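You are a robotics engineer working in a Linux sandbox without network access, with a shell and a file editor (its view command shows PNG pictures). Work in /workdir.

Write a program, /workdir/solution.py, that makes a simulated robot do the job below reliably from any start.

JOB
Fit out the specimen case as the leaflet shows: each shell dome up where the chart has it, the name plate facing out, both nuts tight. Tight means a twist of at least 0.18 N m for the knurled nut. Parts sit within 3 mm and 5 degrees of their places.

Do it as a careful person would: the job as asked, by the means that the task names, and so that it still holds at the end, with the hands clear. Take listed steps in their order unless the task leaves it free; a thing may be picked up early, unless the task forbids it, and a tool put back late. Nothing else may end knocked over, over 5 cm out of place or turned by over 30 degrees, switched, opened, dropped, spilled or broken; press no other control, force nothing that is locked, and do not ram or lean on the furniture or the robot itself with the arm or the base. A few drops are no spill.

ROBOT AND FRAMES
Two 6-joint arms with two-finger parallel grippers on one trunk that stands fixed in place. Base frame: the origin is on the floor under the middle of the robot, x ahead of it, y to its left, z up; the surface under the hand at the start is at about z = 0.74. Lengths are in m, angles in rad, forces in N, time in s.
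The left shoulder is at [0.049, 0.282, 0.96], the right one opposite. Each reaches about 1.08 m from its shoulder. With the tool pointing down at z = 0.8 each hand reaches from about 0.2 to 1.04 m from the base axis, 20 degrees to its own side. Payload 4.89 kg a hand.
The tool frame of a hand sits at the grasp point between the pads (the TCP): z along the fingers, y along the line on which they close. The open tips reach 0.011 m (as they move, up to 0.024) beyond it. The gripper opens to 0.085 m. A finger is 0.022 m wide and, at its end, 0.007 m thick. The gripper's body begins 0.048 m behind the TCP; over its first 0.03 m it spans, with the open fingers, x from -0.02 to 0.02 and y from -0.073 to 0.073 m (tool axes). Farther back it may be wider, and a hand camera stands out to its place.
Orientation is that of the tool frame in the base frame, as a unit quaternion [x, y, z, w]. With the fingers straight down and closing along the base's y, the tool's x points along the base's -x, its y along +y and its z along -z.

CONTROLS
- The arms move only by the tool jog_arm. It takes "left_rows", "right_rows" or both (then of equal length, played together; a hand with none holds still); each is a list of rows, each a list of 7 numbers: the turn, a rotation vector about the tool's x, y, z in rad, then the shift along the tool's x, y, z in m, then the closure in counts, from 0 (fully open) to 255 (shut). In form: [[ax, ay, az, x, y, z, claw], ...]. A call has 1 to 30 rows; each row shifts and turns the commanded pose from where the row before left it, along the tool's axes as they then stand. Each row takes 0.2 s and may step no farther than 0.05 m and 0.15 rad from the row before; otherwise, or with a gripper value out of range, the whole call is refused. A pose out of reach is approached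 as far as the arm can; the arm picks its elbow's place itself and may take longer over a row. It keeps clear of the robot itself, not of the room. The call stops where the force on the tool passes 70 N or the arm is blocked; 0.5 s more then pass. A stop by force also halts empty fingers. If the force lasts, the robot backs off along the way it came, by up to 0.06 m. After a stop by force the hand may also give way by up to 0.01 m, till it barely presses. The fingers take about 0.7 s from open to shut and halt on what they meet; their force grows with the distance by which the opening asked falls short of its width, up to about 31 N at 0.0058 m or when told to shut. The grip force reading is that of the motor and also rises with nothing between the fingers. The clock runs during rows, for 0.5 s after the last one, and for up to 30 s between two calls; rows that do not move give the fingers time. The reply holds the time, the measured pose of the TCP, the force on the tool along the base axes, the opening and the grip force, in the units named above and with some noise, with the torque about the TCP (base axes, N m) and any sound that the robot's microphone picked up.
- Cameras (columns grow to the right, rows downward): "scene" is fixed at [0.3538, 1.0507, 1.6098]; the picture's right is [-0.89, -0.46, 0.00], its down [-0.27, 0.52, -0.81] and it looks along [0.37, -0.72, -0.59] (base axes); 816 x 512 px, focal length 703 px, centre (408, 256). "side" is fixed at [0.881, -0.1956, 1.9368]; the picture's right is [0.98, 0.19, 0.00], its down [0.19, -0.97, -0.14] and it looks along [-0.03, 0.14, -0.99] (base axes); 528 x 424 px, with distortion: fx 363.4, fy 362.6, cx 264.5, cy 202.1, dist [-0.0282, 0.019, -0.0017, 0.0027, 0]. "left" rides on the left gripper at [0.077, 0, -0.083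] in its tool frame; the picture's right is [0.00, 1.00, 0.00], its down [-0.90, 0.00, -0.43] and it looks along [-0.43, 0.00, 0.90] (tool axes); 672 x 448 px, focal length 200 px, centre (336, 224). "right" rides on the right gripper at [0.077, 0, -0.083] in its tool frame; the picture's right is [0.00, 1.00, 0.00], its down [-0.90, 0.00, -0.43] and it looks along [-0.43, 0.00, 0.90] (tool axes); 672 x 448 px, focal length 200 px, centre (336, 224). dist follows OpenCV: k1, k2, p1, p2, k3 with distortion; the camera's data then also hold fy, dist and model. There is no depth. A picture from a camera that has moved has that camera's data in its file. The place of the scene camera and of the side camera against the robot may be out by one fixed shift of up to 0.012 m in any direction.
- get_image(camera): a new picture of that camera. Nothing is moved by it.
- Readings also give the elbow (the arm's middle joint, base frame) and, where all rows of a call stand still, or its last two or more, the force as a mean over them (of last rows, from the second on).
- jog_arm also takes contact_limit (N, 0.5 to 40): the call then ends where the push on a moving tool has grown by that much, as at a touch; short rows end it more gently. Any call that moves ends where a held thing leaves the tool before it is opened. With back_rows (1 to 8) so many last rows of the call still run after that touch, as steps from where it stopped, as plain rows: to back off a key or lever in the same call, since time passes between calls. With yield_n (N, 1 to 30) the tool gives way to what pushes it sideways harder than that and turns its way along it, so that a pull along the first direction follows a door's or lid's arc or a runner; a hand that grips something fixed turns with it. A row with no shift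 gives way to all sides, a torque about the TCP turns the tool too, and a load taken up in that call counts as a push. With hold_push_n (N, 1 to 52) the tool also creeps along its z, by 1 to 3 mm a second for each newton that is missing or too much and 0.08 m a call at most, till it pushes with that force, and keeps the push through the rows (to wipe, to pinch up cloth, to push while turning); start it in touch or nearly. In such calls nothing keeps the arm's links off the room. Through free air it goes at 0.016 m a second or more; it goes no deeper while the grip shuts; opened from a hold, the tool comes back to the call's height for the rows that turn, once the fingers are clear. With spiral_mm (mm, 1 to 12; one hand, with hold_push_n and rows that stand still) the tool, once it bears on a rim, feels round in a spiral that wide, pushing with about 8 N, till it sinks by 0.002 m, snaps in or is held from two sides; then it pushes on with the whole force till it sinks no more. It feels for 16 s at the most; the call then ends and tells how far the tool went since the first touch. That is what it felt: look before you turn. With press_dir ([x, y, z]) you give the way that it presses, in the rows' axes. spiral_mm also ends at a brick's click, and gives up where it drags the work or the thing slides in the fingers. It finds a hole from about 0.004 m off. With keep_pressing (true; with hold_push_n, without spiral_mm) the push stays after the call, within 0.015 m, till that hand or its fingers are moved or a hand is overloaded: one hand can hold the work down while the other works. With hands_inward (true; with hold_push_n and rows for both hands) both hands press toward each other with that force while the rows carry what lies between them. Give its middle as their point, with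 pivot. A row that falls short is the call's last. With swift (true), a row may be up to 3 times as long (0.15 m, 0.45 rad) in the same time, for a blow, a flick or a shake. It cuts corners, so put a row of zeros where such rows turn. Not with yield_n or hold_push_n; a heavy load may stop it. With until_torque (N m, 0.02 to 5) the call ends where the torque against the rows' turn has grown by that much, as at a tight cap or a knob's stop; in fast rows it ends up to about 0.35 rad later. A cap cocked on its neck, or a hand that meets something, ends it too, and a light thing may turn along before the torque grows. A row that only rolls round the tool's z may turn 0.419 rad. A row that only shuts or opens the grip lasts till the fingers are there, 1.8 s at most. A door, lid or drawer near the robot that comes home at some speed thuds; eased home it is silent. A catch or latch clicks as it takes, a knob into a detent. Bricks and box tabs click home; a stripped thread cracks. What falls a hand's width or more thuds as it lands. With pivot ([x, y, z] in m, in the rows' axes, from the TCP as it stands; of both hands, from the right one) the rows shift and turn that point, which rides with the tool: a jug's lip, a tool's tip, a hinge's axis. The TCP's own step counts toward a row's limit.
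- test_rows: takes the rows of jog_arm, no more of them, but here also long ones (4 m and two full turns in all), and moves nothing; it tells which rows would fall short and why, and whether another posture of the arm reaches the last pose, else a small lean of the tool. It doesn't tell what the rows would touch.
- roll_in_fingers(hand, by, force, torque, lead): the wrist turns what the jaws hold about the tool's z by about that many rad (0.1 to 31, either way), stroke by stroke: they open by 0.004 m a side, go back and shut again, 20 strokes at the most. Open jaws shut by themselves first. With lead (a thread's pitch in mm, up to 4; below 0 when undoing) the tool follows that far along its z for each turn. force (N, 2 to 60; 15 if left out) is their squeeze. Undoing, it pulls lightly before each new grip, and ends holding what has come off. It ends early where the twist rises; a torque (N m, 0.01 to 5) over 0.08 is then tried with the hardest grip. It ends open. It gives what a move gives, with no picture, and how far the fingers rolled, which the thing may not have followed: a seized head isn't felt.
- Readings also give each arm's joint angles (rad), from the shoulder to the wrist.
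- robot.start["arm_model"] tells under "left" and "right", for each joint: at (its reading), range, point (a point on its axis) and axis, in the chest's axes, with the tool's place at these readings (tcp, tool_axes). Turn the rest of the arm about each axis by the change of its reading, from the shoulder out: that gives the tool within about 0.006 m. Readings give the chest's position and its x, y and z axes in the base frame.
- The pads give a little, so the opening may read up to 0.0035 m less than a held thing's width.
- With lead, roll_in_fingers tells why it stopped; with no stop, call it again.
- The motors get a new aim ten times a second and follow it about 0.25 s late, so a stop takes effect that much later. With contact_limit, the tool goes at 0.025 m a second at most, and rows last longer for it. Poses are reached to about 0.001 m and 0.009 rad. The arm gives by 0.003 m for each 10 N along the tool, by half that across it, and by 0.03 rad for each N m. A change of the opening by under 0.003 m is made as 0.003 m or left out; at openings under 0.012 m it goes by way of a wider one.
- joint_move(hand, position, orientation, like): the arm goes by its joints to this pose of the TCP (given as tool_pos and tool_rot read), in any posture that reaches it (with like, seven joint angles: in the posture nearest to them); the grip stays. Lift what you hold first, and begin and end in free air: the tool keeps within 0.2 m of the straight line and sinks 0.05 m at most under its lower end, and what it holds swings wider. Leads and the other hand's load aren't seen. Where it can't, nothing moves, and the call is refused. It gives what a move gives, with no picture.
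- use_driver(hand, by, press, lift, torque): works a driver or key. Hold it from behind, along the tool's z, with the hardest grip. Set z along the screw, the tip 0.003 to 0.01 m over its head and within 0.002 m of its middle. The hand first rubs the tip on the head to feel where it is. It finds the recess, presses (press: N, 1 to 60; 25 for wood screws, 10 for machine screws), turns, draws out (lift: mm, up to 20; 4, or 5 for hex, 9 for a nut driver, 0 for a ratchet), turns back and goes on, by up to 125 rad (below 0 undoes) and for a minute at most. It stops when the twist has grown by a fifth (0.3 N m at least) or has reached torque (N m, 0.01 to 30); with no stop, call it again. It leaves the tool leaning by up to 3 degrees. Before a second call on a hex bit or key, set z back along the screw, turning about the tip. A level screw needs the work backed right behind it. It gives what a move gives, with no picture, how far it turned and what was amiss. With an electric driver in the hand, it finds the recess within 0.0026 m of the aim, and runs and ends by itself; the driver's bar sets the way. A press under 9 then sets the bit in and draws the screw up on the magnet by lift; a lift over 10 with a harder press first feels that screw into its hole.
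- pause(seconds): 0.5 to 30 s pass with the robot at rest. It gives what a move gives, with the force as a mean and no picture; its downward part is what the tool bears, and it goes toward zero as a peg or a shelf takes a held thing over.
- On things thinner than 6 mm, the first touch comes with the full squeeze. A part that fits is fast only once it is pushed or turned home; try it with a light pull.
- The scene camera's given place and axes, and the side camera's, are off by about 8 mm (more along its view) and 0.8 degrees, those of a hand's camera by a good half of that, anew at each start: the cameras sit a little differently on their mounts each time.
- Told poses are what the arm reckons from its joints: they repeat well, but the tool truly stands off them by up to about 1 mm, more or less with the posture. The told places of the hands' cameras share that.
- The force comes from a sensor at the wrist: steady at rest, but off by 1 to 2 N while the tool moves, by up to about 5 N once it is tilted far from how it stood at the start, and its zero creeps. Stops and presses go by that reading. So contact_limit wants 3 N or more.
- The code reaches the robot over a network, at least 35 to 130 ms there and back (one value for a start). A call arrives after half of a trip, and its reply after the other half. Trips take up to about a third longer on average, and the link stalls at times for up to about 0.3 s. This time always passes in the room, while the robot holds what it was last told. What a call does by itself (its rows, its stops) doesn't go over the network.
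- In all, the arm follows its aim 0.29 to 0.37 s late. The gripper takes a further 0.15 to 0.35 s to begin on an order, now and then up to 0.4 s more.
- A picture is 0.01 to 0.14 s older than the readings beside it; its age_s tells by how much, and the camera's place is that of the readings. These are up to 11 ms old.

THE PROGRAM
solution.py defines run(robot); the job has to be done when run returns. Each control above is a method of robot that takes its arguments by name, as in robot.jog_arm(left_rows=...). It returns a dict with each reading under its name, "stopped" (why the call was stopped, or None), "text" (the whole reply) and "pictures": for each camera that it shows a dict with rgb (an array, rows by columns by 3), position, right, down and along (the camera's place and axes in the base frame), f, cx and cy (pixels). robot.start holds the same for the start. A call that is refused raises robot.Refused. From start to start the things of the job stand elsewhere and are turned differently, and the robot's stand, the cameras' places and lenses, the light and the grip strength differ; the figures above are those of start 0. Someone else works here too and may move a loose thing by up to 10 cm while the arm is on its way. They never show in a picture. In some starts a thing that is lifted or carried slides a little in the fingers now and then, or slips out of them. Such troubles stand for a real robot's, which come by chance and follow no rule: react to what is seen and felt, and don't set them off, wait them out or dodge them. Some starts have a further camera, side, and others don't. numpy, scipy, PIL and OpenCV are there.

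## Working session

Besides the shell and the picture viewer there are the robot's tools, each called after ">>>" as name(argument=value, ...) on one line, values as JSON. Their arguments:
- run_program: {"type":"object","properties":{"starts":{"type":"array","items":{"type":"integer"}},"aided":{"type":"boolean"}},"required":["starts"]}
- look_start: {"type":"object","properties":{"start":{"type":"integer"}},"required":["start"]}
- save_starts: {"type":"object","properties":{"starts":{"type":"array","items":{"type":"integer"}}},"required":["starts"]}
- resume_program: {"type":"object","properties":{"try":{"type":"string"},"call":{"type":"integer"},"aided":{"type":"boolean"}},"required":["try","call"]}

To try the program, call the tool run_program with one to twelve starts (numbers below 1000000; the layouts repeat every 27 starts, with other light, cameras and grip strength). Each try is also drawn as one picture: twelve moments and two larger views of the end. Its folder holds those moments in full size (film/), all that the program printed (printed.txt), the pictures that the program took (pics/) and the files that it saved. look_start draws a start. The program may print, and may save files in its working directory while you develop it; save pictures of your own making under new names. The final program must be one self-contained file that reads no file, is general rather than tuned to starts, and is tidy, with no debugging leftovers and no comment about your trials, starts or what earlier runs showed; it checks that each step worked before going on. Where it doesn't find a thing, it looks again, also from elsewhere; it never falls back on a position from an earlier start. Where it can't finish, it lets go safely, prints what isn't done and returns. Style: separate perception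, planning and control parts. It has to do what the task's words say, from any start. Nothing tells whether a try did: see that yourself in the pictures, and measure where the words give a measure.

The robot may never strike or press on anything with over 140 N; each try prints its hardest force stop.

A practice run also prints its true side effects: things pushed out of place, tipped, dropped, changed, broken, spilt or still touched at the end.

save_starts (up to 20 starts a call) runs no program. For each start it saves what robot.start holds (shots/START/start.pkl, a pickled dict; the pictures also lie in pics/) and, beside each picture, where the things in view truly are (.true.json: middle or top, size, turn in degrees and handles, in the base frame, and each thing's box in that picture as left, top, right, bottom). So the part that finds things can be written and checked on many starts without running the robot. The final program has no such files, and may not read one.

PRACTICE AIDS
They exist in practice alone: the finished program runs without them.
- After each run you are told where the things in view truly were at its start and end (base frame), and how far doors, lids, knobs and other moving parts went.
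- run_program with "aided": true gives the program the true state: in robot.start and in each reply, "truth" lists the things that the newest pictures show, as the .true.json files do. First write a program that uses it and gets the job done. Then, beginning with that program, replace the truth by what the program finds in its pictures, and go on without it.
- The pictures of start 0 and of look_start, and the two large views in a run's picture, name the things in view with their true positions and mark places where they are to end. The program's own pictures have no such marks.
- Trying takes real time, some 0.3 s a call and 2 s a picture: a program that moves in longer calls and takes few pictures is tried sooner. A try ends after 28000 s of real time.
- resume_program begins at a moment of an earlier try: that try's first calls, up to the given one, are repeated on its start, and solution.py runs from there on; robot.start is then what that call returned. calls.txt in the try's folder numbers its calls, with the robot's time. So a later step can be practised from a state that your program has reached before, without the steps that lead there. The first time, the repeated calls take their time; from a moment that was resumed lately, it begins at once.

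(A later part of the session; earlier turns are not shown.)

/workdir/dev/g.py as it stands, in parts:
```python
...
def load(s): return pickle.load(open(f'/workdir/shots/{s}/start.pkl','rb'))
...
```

View /workdir/v/a.png

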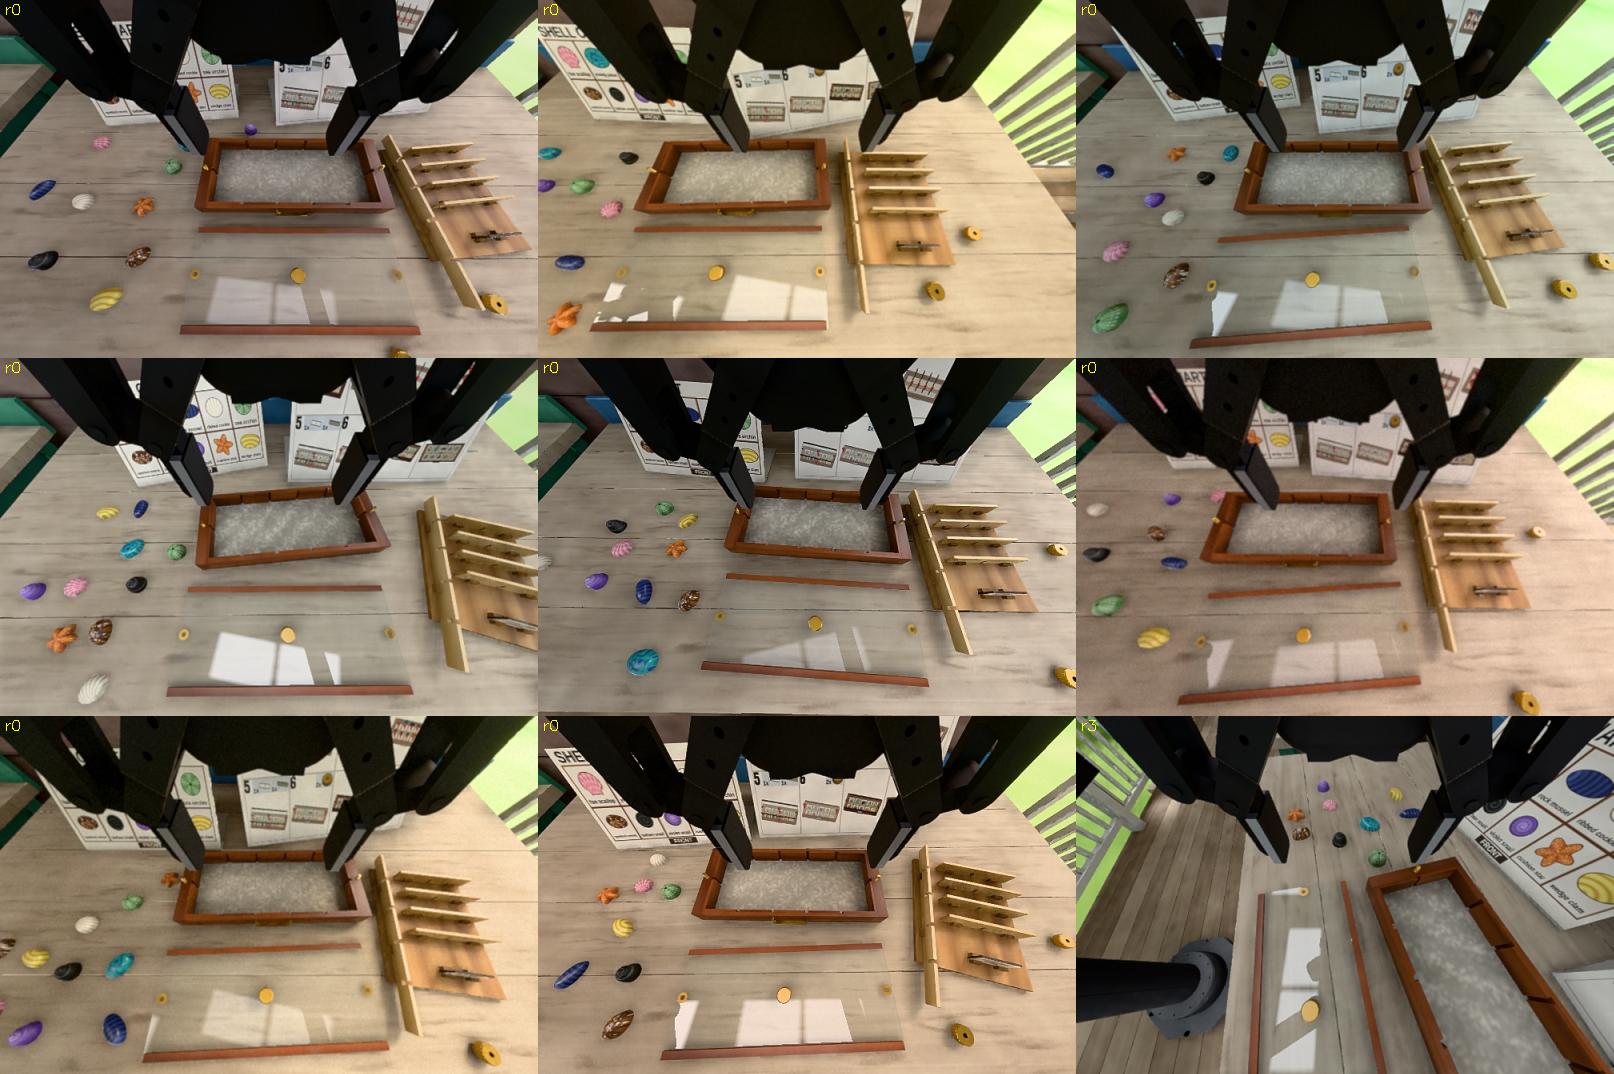

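```bash
mkdir -p /workdir/dev/src && cd /workdir/dev/src && cat > a_base.py <<'EOF'
"""Fits out the specimen case: dividers, shells, name plate, lid and nuts.

Parts of this file: geometry, the things of the job, perception, planning, control, the job.
Lengths are in metres and poses are 4 x 4 matrices in the base frame unless said otherwise.
"""
from dataclasses import dataclass, field

import cv2
import numpy as np
from scipy import ndimage
from scipy.optimize import linear_sum_assignment
from scipy.spatial.transform import Rotation

# ======================================================================================
# Geometry
# ======================================================================================

MM = 0.001
DEG = np.pi / 180
TABLE = 0.74
UP = np.array([0.0, 0.0, 1.0])


def turn(vector):
    return Rotation.from_rotvec(vector).as_matrix()


def turn_vector(rotation):
    return Rotation.from_matrix(rotation).as_rotvec()


def rigid(rotation=np.eye(3), position=(0, 0, 0)):
    pose = np.eye(4)
    pose[:3, :3], pose[:3, 3] = rotation, position
    return pose


def flat(x, y, yaw=0.0, z=0.0):
    """A level pose."""
    return rigid(turn(yaw * UP), (x, y, z))


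def nudge(step):
    """The pose of a small step: three shifts, then three turns."""
    return rigid(turn(step[3:]), step[:3])


def inverse(pose):
    return rigid(pose[:3, :3].T, -pose[:3, :3].T @ pose[:3, 3])


def apply(pose, points):
    return np.asarray(points) @ pose[:3, :3].T + pose[:3, 3]


def shifted(pose, shift):
    return rigid(pose[:3, :3], pose[:3, 3] + shift)


def raised(pose, height):
    return shifted(pose, height * UP)


def at_height(pose, z):
    return raised(pose, z - pose[2, 3])


def yaw_of(pose):
    return np.arctan2(pose[1, 0], pose[0, 0])


def wrap(angle, period=2 * np.pi):
    return (angle + period / 2) % period - period / 2


def distance(a, b):
    """The level distance between two poses."""
    return float(np.hypot(*(a[:2, 3] - b[:2, 3])))


EOF
cat > b_things.py <<'EOF'
# ======================================================================================
# The things of the job. Each has its frame in the middle of its underside, x along it.
# ======================================================================================


@dataclass
class Shape:
    """Sample points on the edges of a thing, and boxes that hide what is behind them."""
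    points: np.ndarray
    tangents: np.ndarray
    boxes: np.ndarray


def line(start, end, spacing=5.0):
    start, end = np.array(start, float), np.array(end, float)
    length = np.linalg.norm(end - start)
    count = max(2, round(length / spacing))
    share = (np.arange(count)[:, None] + 0.5) / count
    return start + share * (end - start), np.tile((end - start) / length, (count, 1))


def ring(centre, radius, count):
    angle = np.arange(count) * 2 * np.pi / count
    cos, sin = np.cos(angle), np.sin(angle)
    return np.array(centre) + radius * np.c_[cos, sin, 0 * cos], np.c_[-sin, cos, 0 * cos]


def shape_from_mm(edges, boxes=()):
    return Shape(np.vstack([e[0] for e in edges]) * MM, np.vstack([e[1] for e in edges]),
                 np.array(boxes, float).reshape(-1, 2, 3) * MM)


def case_shape():
    """The front, which bears the holder of the name plate, is at -y."""
    edges = []
    for s in (1, -1):
        edges += [line((-184, s * 79.5, 38), (184, s * 79.5, 38), 7),
                  line((s * 184, -79.5, 38), (s * 184, 79.5, 38), 6)]
        for z in (38, 8):
            edges += [line((x - 26, s * 68.5, z), (x + 26, s * 68.5, z), 8) for x in range(-130, 131, 65)]
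            edges += [line((s * 160, y - 28, z), (s * 160, y + 28, z), 7) for y in (-35, 35)]
        for x in SHORT_SLOTS_MM:
            edges.append(line((x - 2, s * 73, 38), (x + 2, s * 73, 38)))
            for side in (x - 3, x + 3):
                edges += [line((side, s * 69.5, 38), (side, s * 72, 38)),
                          line((side, s * 68.5, 35), (side, s * 68.5, 11), 8)]
        edges.append(line((s * 164.5, -2, 38), (s * 164.5, 2, 38)))
        for side in (-3, 3):
            edges += [line((s * 161, side, 38), (s * 163.5, side, 38)),
                      line((s * 160, side, 35), (s * 160, side, 11), 8)]
    walls = [((-184, 68.5, 0), (184, 79.5, 38)), ((-184, -79.5, 0), (184, -68.5, 38)),
             ((160, -79.5, 0), (184, 79.5, 38)), ((-184, -79.5, 0), (-160, 79.5, 38))]
    return shape_from_mm(edges, walls)


def lid_shape():
    edges = [ring((0, 0, 24.5), 11, 24)]
    for s in (1, -1):
        edges += [line((-181.5, s * y, 7.9), (181.5, s * y, 7.9), 8) for y in (67.5, 77.5)]
        edges += [line((x, s * 68.5, 7.9), (x, s * 76.5, 7.9), 2) for x in (-181.5, 181.5)]
        edges += [ring((s * 174, 0, 4.4), 7.8, 24), ring((s * 174, 0, 4.4), 3.5, 12)]
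    rails = [((-181.5, 67.5, 0), (181.5, 77.5, 7.9)), ((-181.5, -77.5, 0), (181.5, -67.5, 7.9))]
    return shape_from_mm(edges, rails)


def strip_shape(length, thickness, height, notches=()):
    """A divider or the name plate, standing on its edge; its top face is what is looked for."""
    half, side = length / 2, thickness / 2
    ends = [-half] + [x + d for x in notches for d in (-3, 3)] + [half]
    edges = [line((x, -side + 0.8, height), (x, side - 0.8, height), 0.6) for x in ends]
    for start, end in zip(ends[::2], ends[1::2]):
        edges += [line((start + 1, y, height), (end - 1, y, height), 3) for y in (-side, side)]
    return shape_from_mm(edges, [((-half, -side, 0), (half, side, height))])


def nut_shape():
    return shape_from_mm([ring((0, 0, 14), 12, 32), ring((0, 0, 14), 3.25, 16)])


SHORT_SLOTS_MM = (-97.5, -32.5, 32.5, 97.5)
CASE, LID, NUT = case_shape(), lid_shape(), nut_shape()
LONG_DIVIDER = strip_shape(328, 5, 26, SHORT_SLOTS_MM)
SHORT_DIVIDER = strip_shape(145, 5, 26)
PLATE = strip_shape(60, 4, 28)

CASE_HALF = np.array([184, 79.5]) * MM
CASE_FLOOR, CASE_TOP, STUD_TOP = 8 * MM, 38 * MM, 54 * MM
STUD_X = 174 * MM
DIVIDER_HEIGHT, PLATE_HEIGHT, NUT_HEIGHT = 26 * MM, 28 * MM, 14 * MM

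# How the parts stand in their rack, whose x runs along the long divider. The plate's text faces its -y.
RACK_LONG = flat(0, 0, 0, 8 * MM)
RACK_SHORTS = [flat(x * MM, -106 * MM, -90 * DEG, 8 * MM) for x in (-6.5, 35.5, 77.5, 119.5)]
RACK_PLATE = flat(-70.5 * MM, -105 * MM, -90 * DEG, 8 * MM)

# Where the parts belong, in the frame of the case.
SEAT_LONG = flat(0, 0, 0, CASE_FLOOR)
SEAT_SHORTS = [flat(x * MM, 0, 90 * DEG, CASE_FLOOR) for x in SHORT_SLOTS_MM]
SEAT_PLATE = flat(0, -82 * MM, 0, 6 * MM)
SEAT_LID = flat(0, 0, 0, CASE_TOP)


EOF
cat > c_see.py <<'EOF'
# ======================================================================================
# Perception
# ======================================================================================

CAMERA_AXES = np.array([[0, 1, 0], [-0.9026, 0, -0.4304], [-0.4304, 0, 0.9026]]).T
CAMERA_MOUNT = rigid(Rotation.from_matrix(CAMERA_AXES).as_matrix(), (0.0769, 0, -0.0832))

# Standard deviations that tell a fit what may change: three shifts, then three turns.
ON_TABLE = np.array([0.02, 0.02, 0, 0, 0, 0.1])
ROUND_ON_TABLE = np.array([0.02, 0.02, 0, 0, 0, 0])
MOUNT_ERROR = np.array([0.005, 0.005, 0.005, 0.012, 0.012, 0.012])


def tip_reach(gap):
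    """How far the fingertips stand beyond the TCP at an opening."""
    return np.interp(gap / MM, (0, 18, 28, 45, 65, 85), (23.7, 24.1, 23.3, 21.7, 17.4, 10.5)) * MM


class Camera:
    """A hand camera: its pose in the tool frame, which calibration corrects."""

    def __init__(self):
        self.mount = CAMERA_MOUNT.copy()


class View:
    """One picture of a hand camera, with the pose of the tool that took it."""

    def __init__(self, picture, camera, tcp, gap):
        axes = Rotation.from_matrix(np.array([picture[k] for k in ("right", "down", "along")]).T)
        self.tool = rigid(axes.as_matrix() @ CAMERA_MOUNT[:3, :3].T, tcp)
        self.camera = camera
        self.rgb = np.asarray(picture["rgb"], np.float32)
        self.focal, self.centre = picture["f"], np.array([picture["cx"], picture["cy"]])
        self.clear = self._clear_of_gripper(gap)

    @property
    def pose(self):
        return self.tool @ self.camera.mount

    def project(self, points, pose=None):
        local = apply(inverse(self.pose if pose is None else pose), points)
        return local[..., :2] / np.maximum(local[..., 2:], 1e-3) * self.focal + self.centre

    def sees(self, pixels):
        size = np.array(self.clear.shape[::-1]) - 1
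        column, row = np.moveaxis(np.clip(np.round(pixels), 0, size).astype(int), -1, 0)
        return self.clear[row, column]

    def sample(self, pixels, image=None):
        pixels = np.clip(pixels, -9, 9999).astype(np.float32)
        return cv2.remap(self.rgb if image is None else image, pixels[..., 0], pixels[..., 1],
                         cv2.INTER_CUBIC, borderMode=cv2.BORDER_REPLICATE)

    def _clear_of_gripper(self, gap):
        """The pixels that show the room: the gripper is what is black and joins the lower border."""
        dark = cv2.blur(self.rgb.max(axis=2), (3, 3)) < 48
        dark[:int(self.centre[1]) + 30] = False
        labels, _ = ndimage.label(ndimage.binary_opening(dark, np.ones((3, 3))))
        hidden = np.isin(labels, labels[-3][labels[-3] > 0]).astype(np.uint8)
        for side in (1, -1):
            corners = [(x, side * (gap / 2 + y), tip_reach(gap) - z)
                       for x in (-0.0115, 0.0115) for y in (-0.001, 0.009) for z in (0, 0.045)]
            outline = cv2.convexHull(self.project(corners, self.camera.mount).astype(np.int32))
            cv2.fillConvexPoly(hidden, outline, 1)
        clear = cv2.dilate(hidden, np.ones((9, 9))) == 0
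        clear[:4], clear[-4:], clear[:, :4], clear[:, -4:] = False, False, False, False
        return clear

    def table_colour(self):
        """The commonest colour on the table, as logarithms."""
        grid = Grid((0.62, -0.62), (1.02, 0.62), 8 * MM)
        pixels = self.project(grid.points(TABLE))
        colours = np.log(np.maximum(self.sample(pixels)[self.sees(pixels)], 0) + 8)
        colour = np.median(colours, axis=0)
        for _ in range(3):
            tint = colours - colour
            off = np.ptp(tint, axis=1) + 0.3 * abs(tint.mean(axis=1))
            colour = np.median(colours[off <= np.quantile(off, 0.4)], axis=0)
        return colour


class Grid:
    """A level raster: rows run along y and columns along x."""

    def __init__(self, low, high, step):
        self.low, self.step = np.array(low, float), step
        self.xs, self.ys = (np.arange(a, b, step) for a, b in zip(low, high))

    @classmethod
    def around(cls, pose, half, step):
        return cls(pose[:2, 3] - half, pose[:2, 3] + half + step / 2, step)

    def points(self, z):
        x, y = np.meshgrid(self.xs, self.ys)
        return np.dstack([x, y, np.full_like(x, z)])

    def place(self, row, column):
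        return self.low + self.step * np.array([column, row])


def top_down(view, grid, z):
    """The picture laid on a level plane: colours as logarithms against the table's, and where it is valid."""
    pixels = view.project(grid.points(z))
    colours = np.log(np.maximum(view.sample(pixels), 0) + 8) - view.table_colour()
    return colours.astype(np.float32), view.sees(pixels)


def redness(colours):
    return colours[..., 0] - colours[..., 1]


def yellowness(colours):
    return (colours[..., 0] + colours[..., 1]) / 2 - colours[..., 2]


def edge_field(colours, valid):
    """Edges as complex numbers: twice their direction as the angle, and a strength that saturates."""
    smooth = cv2.GaussianBlur(colours, (0, 0), 0.7)
    slope = cv2.Sobel(smooth, -1, 1, 0) + 1j * cv2.Sobel(smooth, -1, 0, 1)
    doubled = -(slope ** 2).sum(axis=2)
    return doubled / (abs(doubled) + 0.25) * ndimage.binary_erosion(valid, iterations=2)


# ---- Finding things roughly: a pattern of edges and colour is slid over the top-down picture.


@dataclass
class Pattern:
    height: float
    edges: list
    tint: object
    tinted: list
    plain: list


def box_points(x0, x1, y0, y1):
    x, y = np.meshgrid(np.arange(x0, x1 + 0.1, 2.0), np.arange(y0, y1 + 0.1, 2.0))
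    return np.c_[x.ravel(), y.ravel()] * MM


def top_edges(shape, pose, height):
    points = apply(pose, shape.points)
    on_top = (abs(points[:, 2] - height) < 4 * MM) & (abs(shape.tangents[:, 2]) < 0.5)
    return np.c_[points[on_top, :2], (shape.tangents @ pose[:3, :3].T)[on_top, :2]]


CASE_PATTERN = Pattern(
    CASE_TOP, [top_edges(CASE, np.eye(4), CASE_TOP)], redness,
    [box_points(-182, 182, y, y + 8) for y in (-78, 70)] + [box_points(x, x + 20, -70, 70) for x in (-182, 162)],
    [box_points(-120, 120, -30, 30)])
LID_PATTERN = Pattern(
    8 * MM, [top_edges(LID, np.eye(4), 8 * MM)], redness,
    [box_points(-180, 180, y, y + 6) for y in (-75.5, 69.5)],
    [box_points(-180, 180, y, y + 4) for y in (-88, -61, 57, 84)]
    + [box_points(x, x + 20, y, y + 6) for x in (-206, 186) for y in (-75.5, 69.5)])
RACK_PATTERN = Pattern(
    34 * MM, [top_edges(LONG_DIVIDER, RACK_LONG, 34 * MM)]
    + [top_edges(SHORT_DIVIDER, pose, 34 * MM) for pose in RACK_SHORTS], yellowness,
    [box_points(-160, 160, -2, 2), box_points(-70, 110, -150, -20)],
    [box_points(-170, -130, -170, -50), box_points(-100, 130, -240, -205)])


def stamp(points, weights, yaw, step):
    """Weighted points, turned by the yaw, as a kernel."""
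    cells = points @ turn(yaw * UP)[:2, :2].T / step
    half = int(abs(cells).max()) + 3
    kernel = np.zeros((2 * half + 1, 2 * half + 1), np.float32)
    column, row = (np.round(cells).astype(int) + half).T
    np.add.at(kernel, (row, column), weights)
    return cv2.GaussianBlur(kernel, (0, 0), 0.8)


def slide_pattern(pattern, views, grid, yaws, blank=()):
    """The pose in which the pattern matches best, and how well (about 1 for a clear match)."""
    edges, tint, count = 0, 0, 1e-6
    for view in views:
        colours, valid = top_down(view, grid, TABLE + pattern.height)
        points = grid.points(TABLE + pattern.height).reshape(-1, 3)
        valid &= ~hidden_behind(points, view.pose[:3, 3], blank, -3 * MM).reshape(valid.shape)
        edges = edges + edge_field(colours, valid)
        tint = tint + np.clip(pattern.tint(colours) / 0.3, 0, 1) * valid
        count = count + valid
    layers = [(layer / count).astype(np.float32) for layer in (edges.real, edges.imag, tint)]
    outline, tinted, plain = (np.vstack(part) for part in (pattern.edges, pattern.tinted, pattern.plain))
    patches = np.vstack([tinted, plain])
    signs = np.r_[np.full(len(tinted), 1 / len(tinted)), np.full(len(plain), -1 / len(plain))]
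    best = (-np.inf, None)
    for yaw in yaws:
        doubled = 2 * (np.arctan2(outline[:, 3], outline[:, 2]) + yaw)
        kernels = [stamp(outline[:, :2], part(doubled) / len(outline), yaw, grid.step) for part in (np.cos, np.sin)]
        kernels.append(stamp(patches, 0.5 * signs, yaw, grid.step))
        score = sum(cv2.filter2D(layer, -1, kernel, borderType=cv2.BORDER_CONSTANT)
                    for layer, kernel in zip(layers, kernels))
        cell = np.unravel_index(score.argmax(), score.shape)
        if score[cell] > best[0]:
            best = (float(score[cell]), flat(*grid.place(*cell), yaw, TABLE))
    return best[1], best[0]


def find_pattern(pattern, views, yaw, blank=()):
    """Searches the whole table for a thing that is turned by about that yaw."""
    table = Grid((0.5, -0.8), (1.15, 0.6), 4 * MM)
    pose, _ = slide_pattern(pattern, views, table, yaw + np.arange(-36, 37, 2) * DEG, blank)
    near = Grid.around(pose, 0.27, 1.5 * MM)
    return slide_pattern(pattern, views, near, yaw_of(pose) + np.arange(-2, 2.1, 0.5) * DEG, blank)


# ---- Finding things exactly: their edges are fitted to the edges in the pictures.


@dataclass
class Body:
    """A shape at a pose; `freedom` holds how far a fit may move it, in its own frame."""
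    shape: Shape
    pose: np.ndarray
    freedom: np.ndarray = field(default_factory=lambda: np.zeros(6))
    support: float = 0.0
    seen: int = 0


def hidden_behind(points, eye, bodies, inset=0.4 * MM):
    hidden = np.zeros(len(points), bool)
    for body in bodies:
        local = apply(inverse(body.pose), points)
        ray = apply(inverse(body.pose), eye) - local + 1e-12
        for low, high in body.shape.boxes:
            first, second = (low + inset - local) / ray, (high - inset - local) / ray
            enter, leave = np.minimum(first, second).max(axis=1), np.maximum(first, second).min(axis=1)
            hidden |= (enter < leave) & (leave > 0) & (enter < 1)
    return hidden


def measure_edges(view, body, bodies, reach):
    """For each visible edge point: its index, the edge found across it, the normal and a weight."""
    points = apply(body.pose, body.shape.points)
    pixels = view.project(points)
    along = view.project(points + body.shape.tangents @ body.pose[:3, :3].T * 1e-4) - pixels
    along /= np.linalg.norm(along, axis=1, keepdims=True) + 1e-12
    index = np.flatnonzero(view.sees(pixels) & ~hidden_behind(points, view.pose[:3, 3], bodies))
    if not len(index):
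        return index, np.zeros((0, 2)), np.zeros((0, 2)), np.zeros(0)
    pixels, along = pixels[index], along[index]
    normal = np.c_[-along[:, 1], along[:, 0]]
    offsets = np.arange(-reach - 1, reach + 1.01, 0.25)
    profile = sum(view.sample(pixels[:, None] + offsets[:, None] * normal[:, None] + k * along[:, None])
                  for k in (-1, 0, 1)) / 3
    change = profile[:, 6:] - profile[:, :-6]
    strength, offsets = np.linalg.norm(change, axis=2), offsets[4:-4]
    before, middle, after = strength[:, :-2], strength[:, 1:-1], strength[:, 2:]
    merit = np.sqrt(middle) * (middle >= before) * (middle > after) * np.exp(-0.5 * (offsets / reach) ** 2)
    pick = (np.arange(len(index)), merit.argmax(axis=1))
    before, middle, after = before[pick], middle[pick], after[pick]
    offset = offsets[pick[1]] + 0.125 * (before - after) / np.minimum(before - 2 * middle + after, -1e-6)
    weight = np.clip(middle / 50, 0, 1) * (middle > 8) * (merit[pick] > 0)
    brighter = np.where(change[:, 1:-1][pick].sum(axis=1) > 0, 1, -1)
    return index, pixels + np.clip(offset, -reach, reach)[:, None] * normal, normal * brighter[:, None], weight


def solve_robustly(misfit, weights, size, scale):
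    """Gauss-Newton with a Cauchy loss; the unknowns are scaled so that each has a prior of 0 +- 1."""
    unknowns = np.zeros(size)
    for _ in range(2):
        errors = misfit(unknowns)
        slopes = np.column_stack([(misfit(unknowns + 1e-3 * unit) - errors) / 1e-3 for unit in np.eye(size)])
        step = np.zeros(size)
        for _ in range(8):
            trust = weights / (1 + ((errors + slopes @ step) / scale) ** 2) / 0.5 ** 2
            step = -np.linalg.solve(slopes.T * trust @ slopes + np.eye(size), slopes.T * trust @ errors + unknowns)
        unknowns = unknowns + step
    return unknowns


def fit(bodies, views, reaches=(4, 2.5, 1.5, 1.5), calibrate=False):
    """Moves the free bodies (and, to calibrate, the views' camera) until their edges match the pictures."""
    free = [body for body in bodies if body.freedom.any()]
    scales = np.concatenate([body.freedom for body in free] + [MOUNT_ERROR * calibrate, [0.2]])
    used = np.flatnonzero(scales)

    def unpack(unknowns):
        steps = np.zeros(len(scales))
        steps[used] = unknowns * scales[used]
        poses = [body.pose @ nudge(steps[6 * k:6 * k + 6]) for k, body in enumerate(free)]
        return poses, nudge(steps[-7:-1]), steps[-1]

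    for reach in reaches:
        found = [(k, view, *measure_edges(view, body, bodies, reach)) for k, body in enumerate(free) for view in views]

        def misfits(unknowns):
            poses, remount, bloom = unpack(unknowns)
            return [((view.project(apply(poses[k], free[k].shape.points[index]), view.pose @ remount) - edge)
                     * normal).sum(axis=1) + bloom for k, view, index, edge, normal, _ in found]

        weights = np.concatenate([entry[-1] for entry in found])
        unknowns = solve_robustly(lambda u: np.concatenate(misfits(u)), weights, len(used), reach / 4)
        errors = misfits(unknowns)
        poses, remount, _ = unpack(unknowns)
        for k, body in enumerate(free):
            matched = np.concatenate([(abs(error) < 0.7) & (entry[-1] > 0)
                                      for error, entry in zip(errors, found) if entry[0] == k])
            body.pose, body.seen, body.support = poses[k], len(matched), matched.sum() / max(len(matched), 1)
        if calibrate:
            views[0].camera.mount = views[0].camera.mount @ remount


EOF
cd .. && cat > off.py <<'EOF'
# offline helpers
import glob,pickle,json,sys,time,os
for _f in sorted(glob.glob('/workdir/dev/src/[a-y]_*.py')): exec(compile(open(_f).read(),_f,'exec'))
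def V(f,cam):
    p=pickle.load(open(f,'rb'));return View(p,cam,p['tp'],p['gap'])
def truth(s):
    out={}
    for f in glob.glob(f'/workdir/shots/{s}/pics/*.true.json'):
        d=json.load(open(f));d=d if isinstance(d,list) else d.get('things',d)
        for t in d: out[(t['name'],tuple(t.get('middle',t.get('top',[0]))))]=t
    return list(out.values())
def draw(view,bodies,sc=2):
    im=cv2.resize(view.rgb[:,:,::-1].astype(np.uint8),None,fx=sc,fy=sc,interpolation=cv2.INTER_CUBIC)
    for b in bodies:
        P=apply(b.pose,b.shape.points);uv=view.project(P);ok=view.sees(uv)&~hidden_behind(P,view.pose[:3,3],bodies)
        for u in uv[ok]: cv2.circle(im,tuple(np.round((u+.5)*sc-.5).astype(int)),1,(255,0,0),-1)
    return np.ascontiguousarray(im[::-1,::-1])
def sheet(ims,cols,name='a'):
    ims=list(ims)
    while len(ims)%cols: ims.append(ims[0]*0)
    cv2.imwrite(f'/workdir/v/{name}.png',np.vstack([np.hstack(ims[i:i+cols]) for i in range(0,len(ims),cols)]))
def ps(p): return '(%.1f %.1f %.1f yaw %.2f)'%(*(p[:3,3]*1000),yaw_of(p)/DEG)
def ms(c):
    d=inverse(CAMERA_MOUNT)@c.mount;return np.round(np.r_[d[:3,3],turn_vector(d[:3,:3])]*1000,1)
EOF
ls ../shots/1/pics; head -c 700 ../shots/1/pics/*scene*.true.json
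```

```text
000_left.json
000_left.png
000_left.true.json
000_right.json
000_right.png
000_right.true.json
000_scene.json
000_scene.png
000_scene.true.json
000_side.json
000_side.png
000_side.true.json
{"time_s": 0.0, "things": [{"name": "specimen case", "centre": [0.901, -0.15, 0.767], "size": [0.368, 0.166, 0.054], "yaw": -90.0, "tilt": 0, "foot_top_z": [0.74, 0.794], "box": [364, 210, 515, 349]}, {"name": "long divider", "centre": [0.84, -0.397, 0.761], "size": [0.328, 0.005, 0.026], "yaw": 6.0, "tilt": 0, "foot_top_z": [0.748, 0.774], "box": [370, 323, 538, 403]}, {"name": "short divider", "centre": [0.97, -0.488, 0.761], "size": [0.145, 0.005, 0.026], "yaw": -84.0, "tilt": 0, "foot_top_z": [0.748, 0.774], "box": [526, 343, 585, 410]}, {"name": "short divider", "centre": [0.928, -0.493, 0.761], "size": [0.145, 0.005, 0.026], "yaw": -84.0, "tilt": 0, "foot_top_z": [0.748, 0.774], "box":
```

```bash
cd /workdir/dev && python3 - <<'EOF'
import re
s=open('off.py').read()
s=s.replace("tuple(t.get('middle',t.get('top',[0])))","tuple(t['centre'])")
open('off.py','w').write(s)
EOF
cat > t1.py <<'EOF'
from off import *
for s in range(1,10):
    t0=time.time();cam=Camera();D=f'/workdir/runs/010_start{s}/'
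    vs={n:V(D+n+'.pkl',cam) for n in 'r0 r1 r2 r3 r4 r5'.split()}
    T=truth(s);tc=[t for t in T if t['name']=='specimen case'][0];tl=[t for t in T if t['name']=='long divider'][0]
    pose,sc=find_pattern(CASE_PATTERN,[vs['r0']],-90*DEG)
    case=Body(CASE,pose,ON_TABLE)
    lp,ls=find_pattern(LID_PATTERN,[vs['r0']],-90*DEG,[case])
    lid=Body(LID,lp,ON_TABLE)
    print(s,'case',ps(pose),round(sc,2),tc['centre'],tc['yaw'],'lid',ps(lp),round(ls,2),round(time.time()-t0,1))
    fit([case,lid],[vs['r0']],(6,4,3),True)
    fit([case,lid],[vs[n] for n in('r0','r2','r3','r4')],(10,8,6,4,2.5,1.5,1.5),True)
    print('   ',ps(case.pose),round(case.support,2),ps(lid.pose),round(lid.support,2),ms(cam),round(time.time()-t0,1))
    rp,rs=find_pattern(RACK_PATTERN,[vs['r1'],vs['r5']],0,[case])
    B=[Body(LONG_DIVIDER,rp@RACK_LONG,ON_TABLE/5)]+[Body(SHORT_DIVIDER,rp@p,ON_TABLE/5) for p in RACK_SHORTS]+[Body(PLATE,rp@RACK_PLATE,ON_TABLE/5)]
    fit(B,[vs['r1'],vs['r5']],(2.5,2,1.5))
    print('    rack',ps(rp),round(rs,2),tl['centre'],tl['yaw'],ps(B[0].pose),[round(float(b.support),2) for b in B],round(time.time()-t0,1))
    print('    ',[ps(inverse(B[0].pose)@b.pose) for b in B[1:]])
EOF
python3 t1.py
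```

```text
1 case (897.5 -149.0 740.0 yaw -90.00) 0.94 [0.901, -0.15, 0.767] -90.0 lid (712.0 -148.0 740.0 yaw -90.00) 1.21 1.2
    (904.7 -150.6 740.0 yaw -89.99) 0.92 (717.4 -150.3 740.0 yaw -90.05) 0.91 [-0.7  5.6  2.2  2.6  0.6 -4. ] 1.4
    rack (839.0 -397.5 740.0 yaw 6.50) 1.13 [0.84, -0.397, 0.761] 6.0 (839.2 -397.5 748.0 yaw 5.99) [0.87, 0.94, 0.93, 0.96, 0.96, 0.93] 2.3
     ['(-5.8 -106.4 0.0 yaw -89.96)', '(36.3 -105.9 0.0 yaw -89.94)', '(78.4 -106.2 0.0 yaw -89.94)', '(120.4 -106.5 0.0 yaw -89.96)', '(-69.8 -105.6 0.0 yaw -89.96)']
2 case (897.5 39.0 740.0 yaw -89.00) 0.87 [0.9, 0.038, 0.767] -89.0 lid (716.0 52.5 740.0 yaw -89.50) 1.04 1.2
    (904.3 37.8 740.0 yaw -88.88) 0.92 (718.2 50.4 740.0 yaw -90.05) 0.89 [-1.3  1.1 -4.9 -7.5 -0.4  6.5] 1.4
    rack (831.0 -191.5 740.0 yaw -1.00) 1.09 [0.829, -0.192, 0.761] -1.0 (829.9 -191.8 748.0 yaw -1.00) [0.92, 1.0, 0.99, 0.97, 1.0, 0.97] 2.2
     ['(-6.0 -106.3 0.0 yaw -90.00)', '(36.0 -106.2 0.0 yaw -90.03)', '(78.1 -106.1 0.0 yaw -90.17)', '(119.9 -106.1 0.0 yaw -90.02)', '(-69.8 -105.4 0.0 yaw -89.68)']
3 case (915.0 -6.5 740.0 yaw -91.00) 1.07 [0.913, 0.0, 0.767] -91.0 lid (708.0 -10.5 740.0 yaw -89.50) 1.24 1.2
    (917.3 -0.4 740.0 yaw -91.09) 0.93 (710.7 -4.6 740.0 yaw -89.23) 0.92 [ 4.1  3.6  2.9  5.6  5.  -0.4] 1.4
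    rack (839.0 -249.0 740.0 yaw 3.00) 1.15 [0.838, -0.249, 0.761] 3.0 (838.7 -249.3 748.0 yaw 2.64) [0.93, 1.0, 0.99, 1.0, 1.0, 0.96] 2.1
     ['(-5.8 -106.0 0.0 yaw -90.02)', '(36.3 -106.1 0.0 yaw -89.99)', '(78.4 -105.9 0.0 yaw -90.00)', '(120.5 -105.6 0.0 yaw -89.95)', '(-69.8 -105.4 0.0 yaw -90.00)']
4 case (893.5 -78.5 740.0 yaw -89.50) 0.81 [0.896, -0.08, 0.767] -90.0 lid (708.0 -46.5 740.0 yaw -86.50) 1.1 1.2
    (898.6 -80.9 740.0 yaw -90.27) 0.93 (708.2 -48.4 740.0 yaw -87.04) 0.9 [-1.7  0.4 -4.6 -7.6  0.5 10.3] 1.4
    rack (835.0 -321.5 740.0 yaw 6.50) 1.15 [0.835, -0.322, 0.761] 6.0 (834.6 -321.4 748.0 yaw 6.15) [0.95, 0.95, 1.0, 1.0, 0.97, 0.99] 2.1
     ['(-5.5 -106.4 0.0 yaw -90.00)', '(36.5 -106.3 0.0 yaw -90.01)', '(78.7 -106.1 0.0 yaw -90.03)', '(120.6 -107.0 0.0 yaw -89.96)', '(-69.6 -105.3 0.0 yaw -89.98)']
5 case (920.5 -144.0 740.0 yaw -84.00) 0.89 [0.926, -0.141, 0.767] 95.0 lid (712.0 -132.0 740.0 yaw -89.50) 1.21 1.1
    (921.6 -139.4 740.0 yaw -84.47) 0.91 (714.2 -127.1 740.0 yaw -89.80) 0.91 [ 3.8 -0.9  3.8 -5.7  0.2  2.3] 1.3
    rack (825.5 -423.0 740.0 yaw -17.00) 1.17 [0.825, -0.424, 0.761] -17.0 (824.1 -422.2 748.0 yaw -17.00) [0.91, 0.96, 0.92, 0.98, 0.96, 0.77] 2.1
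     ['(-5.4 -105.1 0.0 yaw -90.04)', '(36.6 -105.2 0.0 yaw -90.08)', '(78.7 -104.8 0.0 yaw -90.09)', '(120.5 -104.4 0.0 yaw -89.99)', '(-69.3 -104.8 0.0 yaw -90.07)']
6 case (917.5 -131.0 740.0 yaw -96.00) 0.67 [0.927, -0.124, 0.767] 86.0 lid (726.5 -121.5 740.0 yaw -94.00) 0.95 1.2
    (905.1 -131.6 740.0 yaw -94.90) 0.51 (715.5 -119.8 740.0 yaw -94.20) 0.81 [ -3.7  -5.5 -12.9   2.5  -7.1   8.7] 1.4
    rack (841.5 -363.0 740.0 yaw -2.00) 1.14 [0.846, -0.356, 0.761] -1.0 (841.1 -362.5 748.0 yaw -2.19) [0.82, 0.97, 0.96, 1.0, 0.92, 0.84] 2.1
     ['(-6.0 -105.7 0.0 yaw -89.93)', '(36.3 -106.2 0.0 yaw -89.79)', '(78.4 -106.0 0.0 yaw -89.70)', '(120.4 -105.9 0.0 yaw -89.56)', '(-70.3 -105.1 0.0 yaw -89.96)']
7 case (911.0 -14.5 740.0 yaw -90.50) 0.96 [0.911, -0.024, 0.767] -91.0 lid (710.5 -32.0 740.0 yaw -86.50) 1.19 1.1
    (914.2 -23.5 740.0 yaw -90.56) 0.8 (711.7 -39.4 740.0 yaw -87.14) 0.87 [ -4.1   2.7  -1.5   2.8 -12.9   4.3] 1.4
    rack (852.0 -277.5 740.0 yaw -1.00) 1.08 [0.852, -0.278, 0.761] -1.0 (851.7 -277.2 748.0 yaw -1.46) [0.82, 1.0, 0.99, 0.98, 0.94, 1.0] 2.1
     ['(-5.5 -105.9 0.0 yaw -89.97)', '(36.6 -105.2 0.0 yaw -89.90)', '(78.7 -106.0 0.0 yaw -90.04)', '(120.6 -103.7 0.0 yaw -89.86)', '(-69.5 -105.4 0.0 yaw -90.33)']
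8 case (908.5 -108.0 740.0 yaw -88.50) 0.81 [0.914, -0.111, 0.767] -89.0 lid (706.5 -96.0 740.0 yaw -88.00) 1.28 1.1
    (917.5 -110.4 740.0 yaw -88.34) 0.86 (714.7 -101.1 740.0 yaw -87.57) 0.9 [-2.3  3.6  4.3 -8.5 -2.  -6.7] 1.4
    rack (829.5 -339.0 740.0 yaw -7.50) 1.1 [0.83, -0.34, 0.761] -8.0 (829.3 -339.4 748.0 yaw -7.62) [0.82, 0.95, 0.98, 0.96, 0.98, 0.75] 2.1
     ['(-5.8 -106.5 0.0 yaw -89.99)', '(36.2 -106.5 0.0 yaw -89.98)', '(78.3 -106.5 0.0 yaw -90.09)', '(120.1 -105.6 0.0 yaw -90.09)', '(-69.9 -105.4 0.0 yaw -89.47)']
9 case (915.5 -70.5 740.0 yaw -91.00) 0.95 [0.916, -0.066, 0.767] -92.0 lid (709.5 -64.0 740.0 yaw -88.50) 1.2 1.2
    (919.3 -66.3 740.0 yaw -91.59) 0.95 (711.9 -58.8 740.0 yaw -88.78) 0.93 [2.9 3.6 1.1 2.1 0.9 9.9] 1.4
    rack (853.5 -336.0 740.0 yaw -15.50) 1.15 [0.853, -0.335, 0.761] -15.0 (852.6 -335.3 748.0 yaw -15.32) [0.95, 0.97, 0.98, 1.0, 1.0, 0.88] 2.1
     ['(-5.6 -105.6 0.0 yaw -89.97)', '(36.5 -105.5 0.0 yaw -89.96)', '(78.6 -105.6 0.0 yaw -89.95)', '(120.7 -106.1 0.0 yaw -89.93)', '(-69.7 -105.3 0.0 yaw -89.91)']
```

```bash
cd /workdir/dev && cat >> src/c_see.py <<'EOF'
def calibrate(views, case_pose):
    """Corrects the views' camera against the case, whose rough pose is given. Returns the fitted case."""
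    targets = []
    for view in views:
        near = Grid.around(case_pose, 0.25, 2 * MM)
        pose, _ = slide_pattern(CASE_PATTERN, [view], near, yaw_of(case_pose) + np.arange(-3, 3.1, 1) * DEG)
        alone = Body(CASE, pose, np.array([0.01, 0.01, 0.005, 0.015, 0.015, 0.03]))
        fit([alone], [view], (5, 4, 3, 2, 1.5))
        pixels = view.project(apply(alone.pose, CASE.points))
        if alone.support > 0.6 and distance(alone.pose, case_pose) < 0.04:
            targets.append((view, CASE.points[view.sees(pixels)], pixels[view.sees(pixels)]))
    case = Body(CASE, case_pose, ON_TABLE)
    if len(targets) < 3:
        return case

    def misfit(unknowns):
        pose, remount = case.pose @ nudge(unknowns[:6] * ON_TABLE), nudge(unknowns[6:] * MOUNT_ERROR)
        return np.concatenate([(view.project(apply(pose, points), view.pose @ remount) - pixels).ravel()
                               for view, points, pixels in targets])

    unknowns = solve_robustly(misfit, 1.0, 12, 3.0)
    case.pose = case.pose @ nudge(unknowns[:6] * ON_TABLE)
    views[0].camera.mount = views[0].camera.mount @ nudge(unknowns[6:] * MOUNT_ERROR)
    fit([case], views, (3, 2, 1.5, 1.5), remount=True)
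    return case


EOF
python3 - <<'EOF'
s=open('src/c_see.py').read()
s=s.replace("reaches=(4, 2.5, 1.5, 1.5), calibrate=False):","reaches=(4, 2.5, 1.5, 1.5), remount=False):").replace("MOUNT_ERROR * calibrate","MOUNT_ERROR * remount").replace("        if calibrate:\n            views[0].camera.mount = views[0].camera.mount @ remount","        if remount:\n            views[0].camera.mount = views[0].camera.mount @ correction")
s=s.replace("poses, remount, bloom = unpack","poses, correction, bloom = unpack").replace("view.pose @ remount) - edge)","view.pose @ correction) - edge)").replace("poses, remount, _ = unpack","poses, correction, _ = unpack").replace("(and, to calibrate, the views' camera)","(and, with remount, the views' camera)")
open('src/c_see.py','w').write(s)
EOF
cat > t2.py <<'EOF'
from off import *
ims=[]
for s in range(1,10):
    t0=time.time();cam=Camera();D=f'/workdir/runs/010_start{s}/'
    vs={n:V(D+n+'.pkl',cam) for n in 'r0 r2 r3 r4'.split()}
    T=truth(s);tc=[t for t in T if t['name']=='specimen case'][0]
    pose,sc=find_pattern(CASE_PATTERN,[vs['r0']],-90*DEG)
    case=calibrate(list(vs.values()),pose)
    print(s,ps(case.pose),round(case.support,2),tc['centre'],tc['yaw'],ms(cam),round(time.time()-t0,1))
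    cl=Camera();v=V(D+'l0.pkl',cl);g=Grid((0.58,-0.1),(1.14,0.65),1.5*MM)
    c,ok=top_down(v,g,TABLE+0.006)
    im=np.clip(np.exp(c)*150*ok[...,None],0,255).astype(np.uint8)[:,:,::-1]
    ims.append(np.ascontiguousarray(im.transpose(1,0,2)[::-1,::-1]))
sheet(ims,3)
EOF
python3 t2.py
```

```text
1 (904.7 -150.8 740.0 yaw -90.12) 0.92 [0.901, -0.15, 0.767] -90.0 [-0.8  6.   2.2  3.5  0.3 -1.9] 1.1
2 (904.4 37.7 740.0 yaw -88.91) 0.92 [0.9, 0.038, 0.767] -89.0 [-1.2  1.2 -4.8 -7.1 -0.8  6.7] 1.1
3 (917.1 0.1 740.0 yaw -90.93) 0.93 [0.913, 0.0, 0.767] -91.0 [ 4.1  3.5  3.   5.3  5.9 -3.1] 1.1
4 (898.8 -80.7 740.0 yaw -90.25) 0.94 [0.896, -0.08, 0.767] -90.0 [-1.8  0.8 -4.6 -6.5  0.9 10. ] 1.1
5 (921.9 -139.1 740.0 yaw -84.41) 0.91 [0.926, -0.141, 0.767] 95.0 [ 3.5 -0.1  3.9 -3.3  1.6  0.8] 1.1
6 (917.5 -131.0 740.0 yaw -96.00) 0.0 [0.927, -0.124, 0.767] 86.0 [0. 0. 0. 0. 0. 0.] 1.0
7 (914.3 -23.5 740.0 yaw -90.56) 0.81 [0.911, -0.024, 0.767] -91.0 [ -4.2   2.9  -1.6   3.6 -12.6   3.9] 1.1
8 (917.9 -109.6 740.0 yaw -88.12) 0.87 [0.914, -0.111, 0.767] -89.0 [ -2.6   4.2   4.3  -6.7   0.4 -10.4] 1.1
9 (919.4 -66.5 740.0 yaw -91.68) 0.95 [0.916, -0.066, 0.767] -92.0 [ 3.   3.7  1.2  2.4  0.  11.3] 1.0
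```

View /workdir/v/a.png

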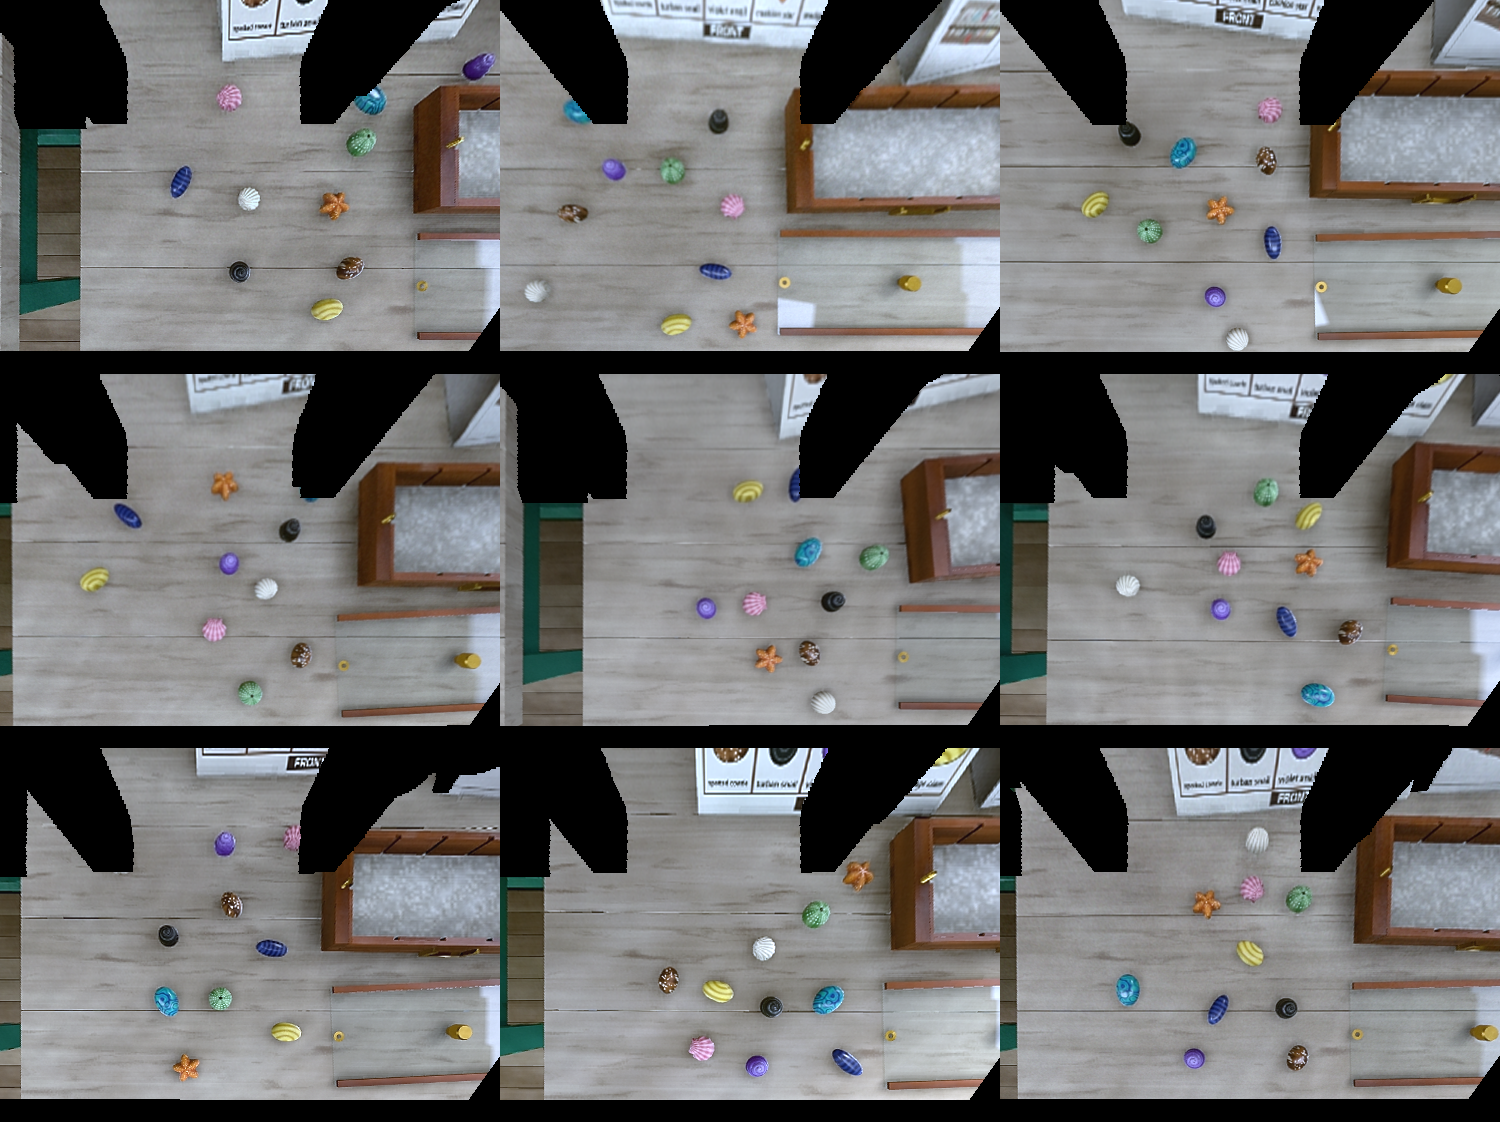

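```bash
cd /workdir/dev && cat > t3.py <<'EOF'
from off import *
s=6;cam=Camera();D=f'/workdir/runs/010_start{s}/'
vs={n:V(D+n+'.pkl',cam) for n in 'r0 r2 r3 r4'.split()}
case_pose,sc=find_pattern(CASE_PATTERN,[vs['r0']],-90*DEG);ims=[]
for view in vs.values():
        near = Grid.around(case_pose, 0.25, 2 * MM)
        pose, sc = slide_pattern(CASE_PATTERN, [view], near, yaw_of(case_pose) + np.arange(-3, 3.1, 1) * DEG)
        alone = Body(CASE, pose, np.array([0.01, 0.01, 0.005, 0.015, 0.015, 0.03]))
        fit([alone], [view], (5, 4, 3, 2, 1.5));print(ps(pose),sc,ps(alone.pose),alone.support)
        im=draw(view,[alone]);im[~cv2.resize(view.clear.astype(np.uint8),None,fx=2,fy=2).astype(bool)[::-1,::-1]]+=40
        ims.append(cv2.resize(im,None,fx=.6,fy=.6,interpolation=cv2.INTER_AREA))
sheet(ims,2)
EOF
python3 t3.py
```

```text
(921.5 -129.0 740.0 yaw -94.00) 0.6881430149078369 (927.9 -125.6 731.3 yaw -94.22) 0.9254237288135593
(909.5 -137.0 740.0 yaw -93.00) 0.5806858539581299 (905.9 -135.0 746.6 yaw -91.61) 0.4942528735632184
(913.5 -127.0 740.0 yaw -94.00) 0.5995883941650391 (914.5 -124.8 737.6 yaw -94.30) 0.6030534351145038
(911.5 -143.0 740.0 yaw -94.00) 0.7810813188552856 (911.7 -144.1 741.1 yaw -94.36) 0.5526315789473685
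```

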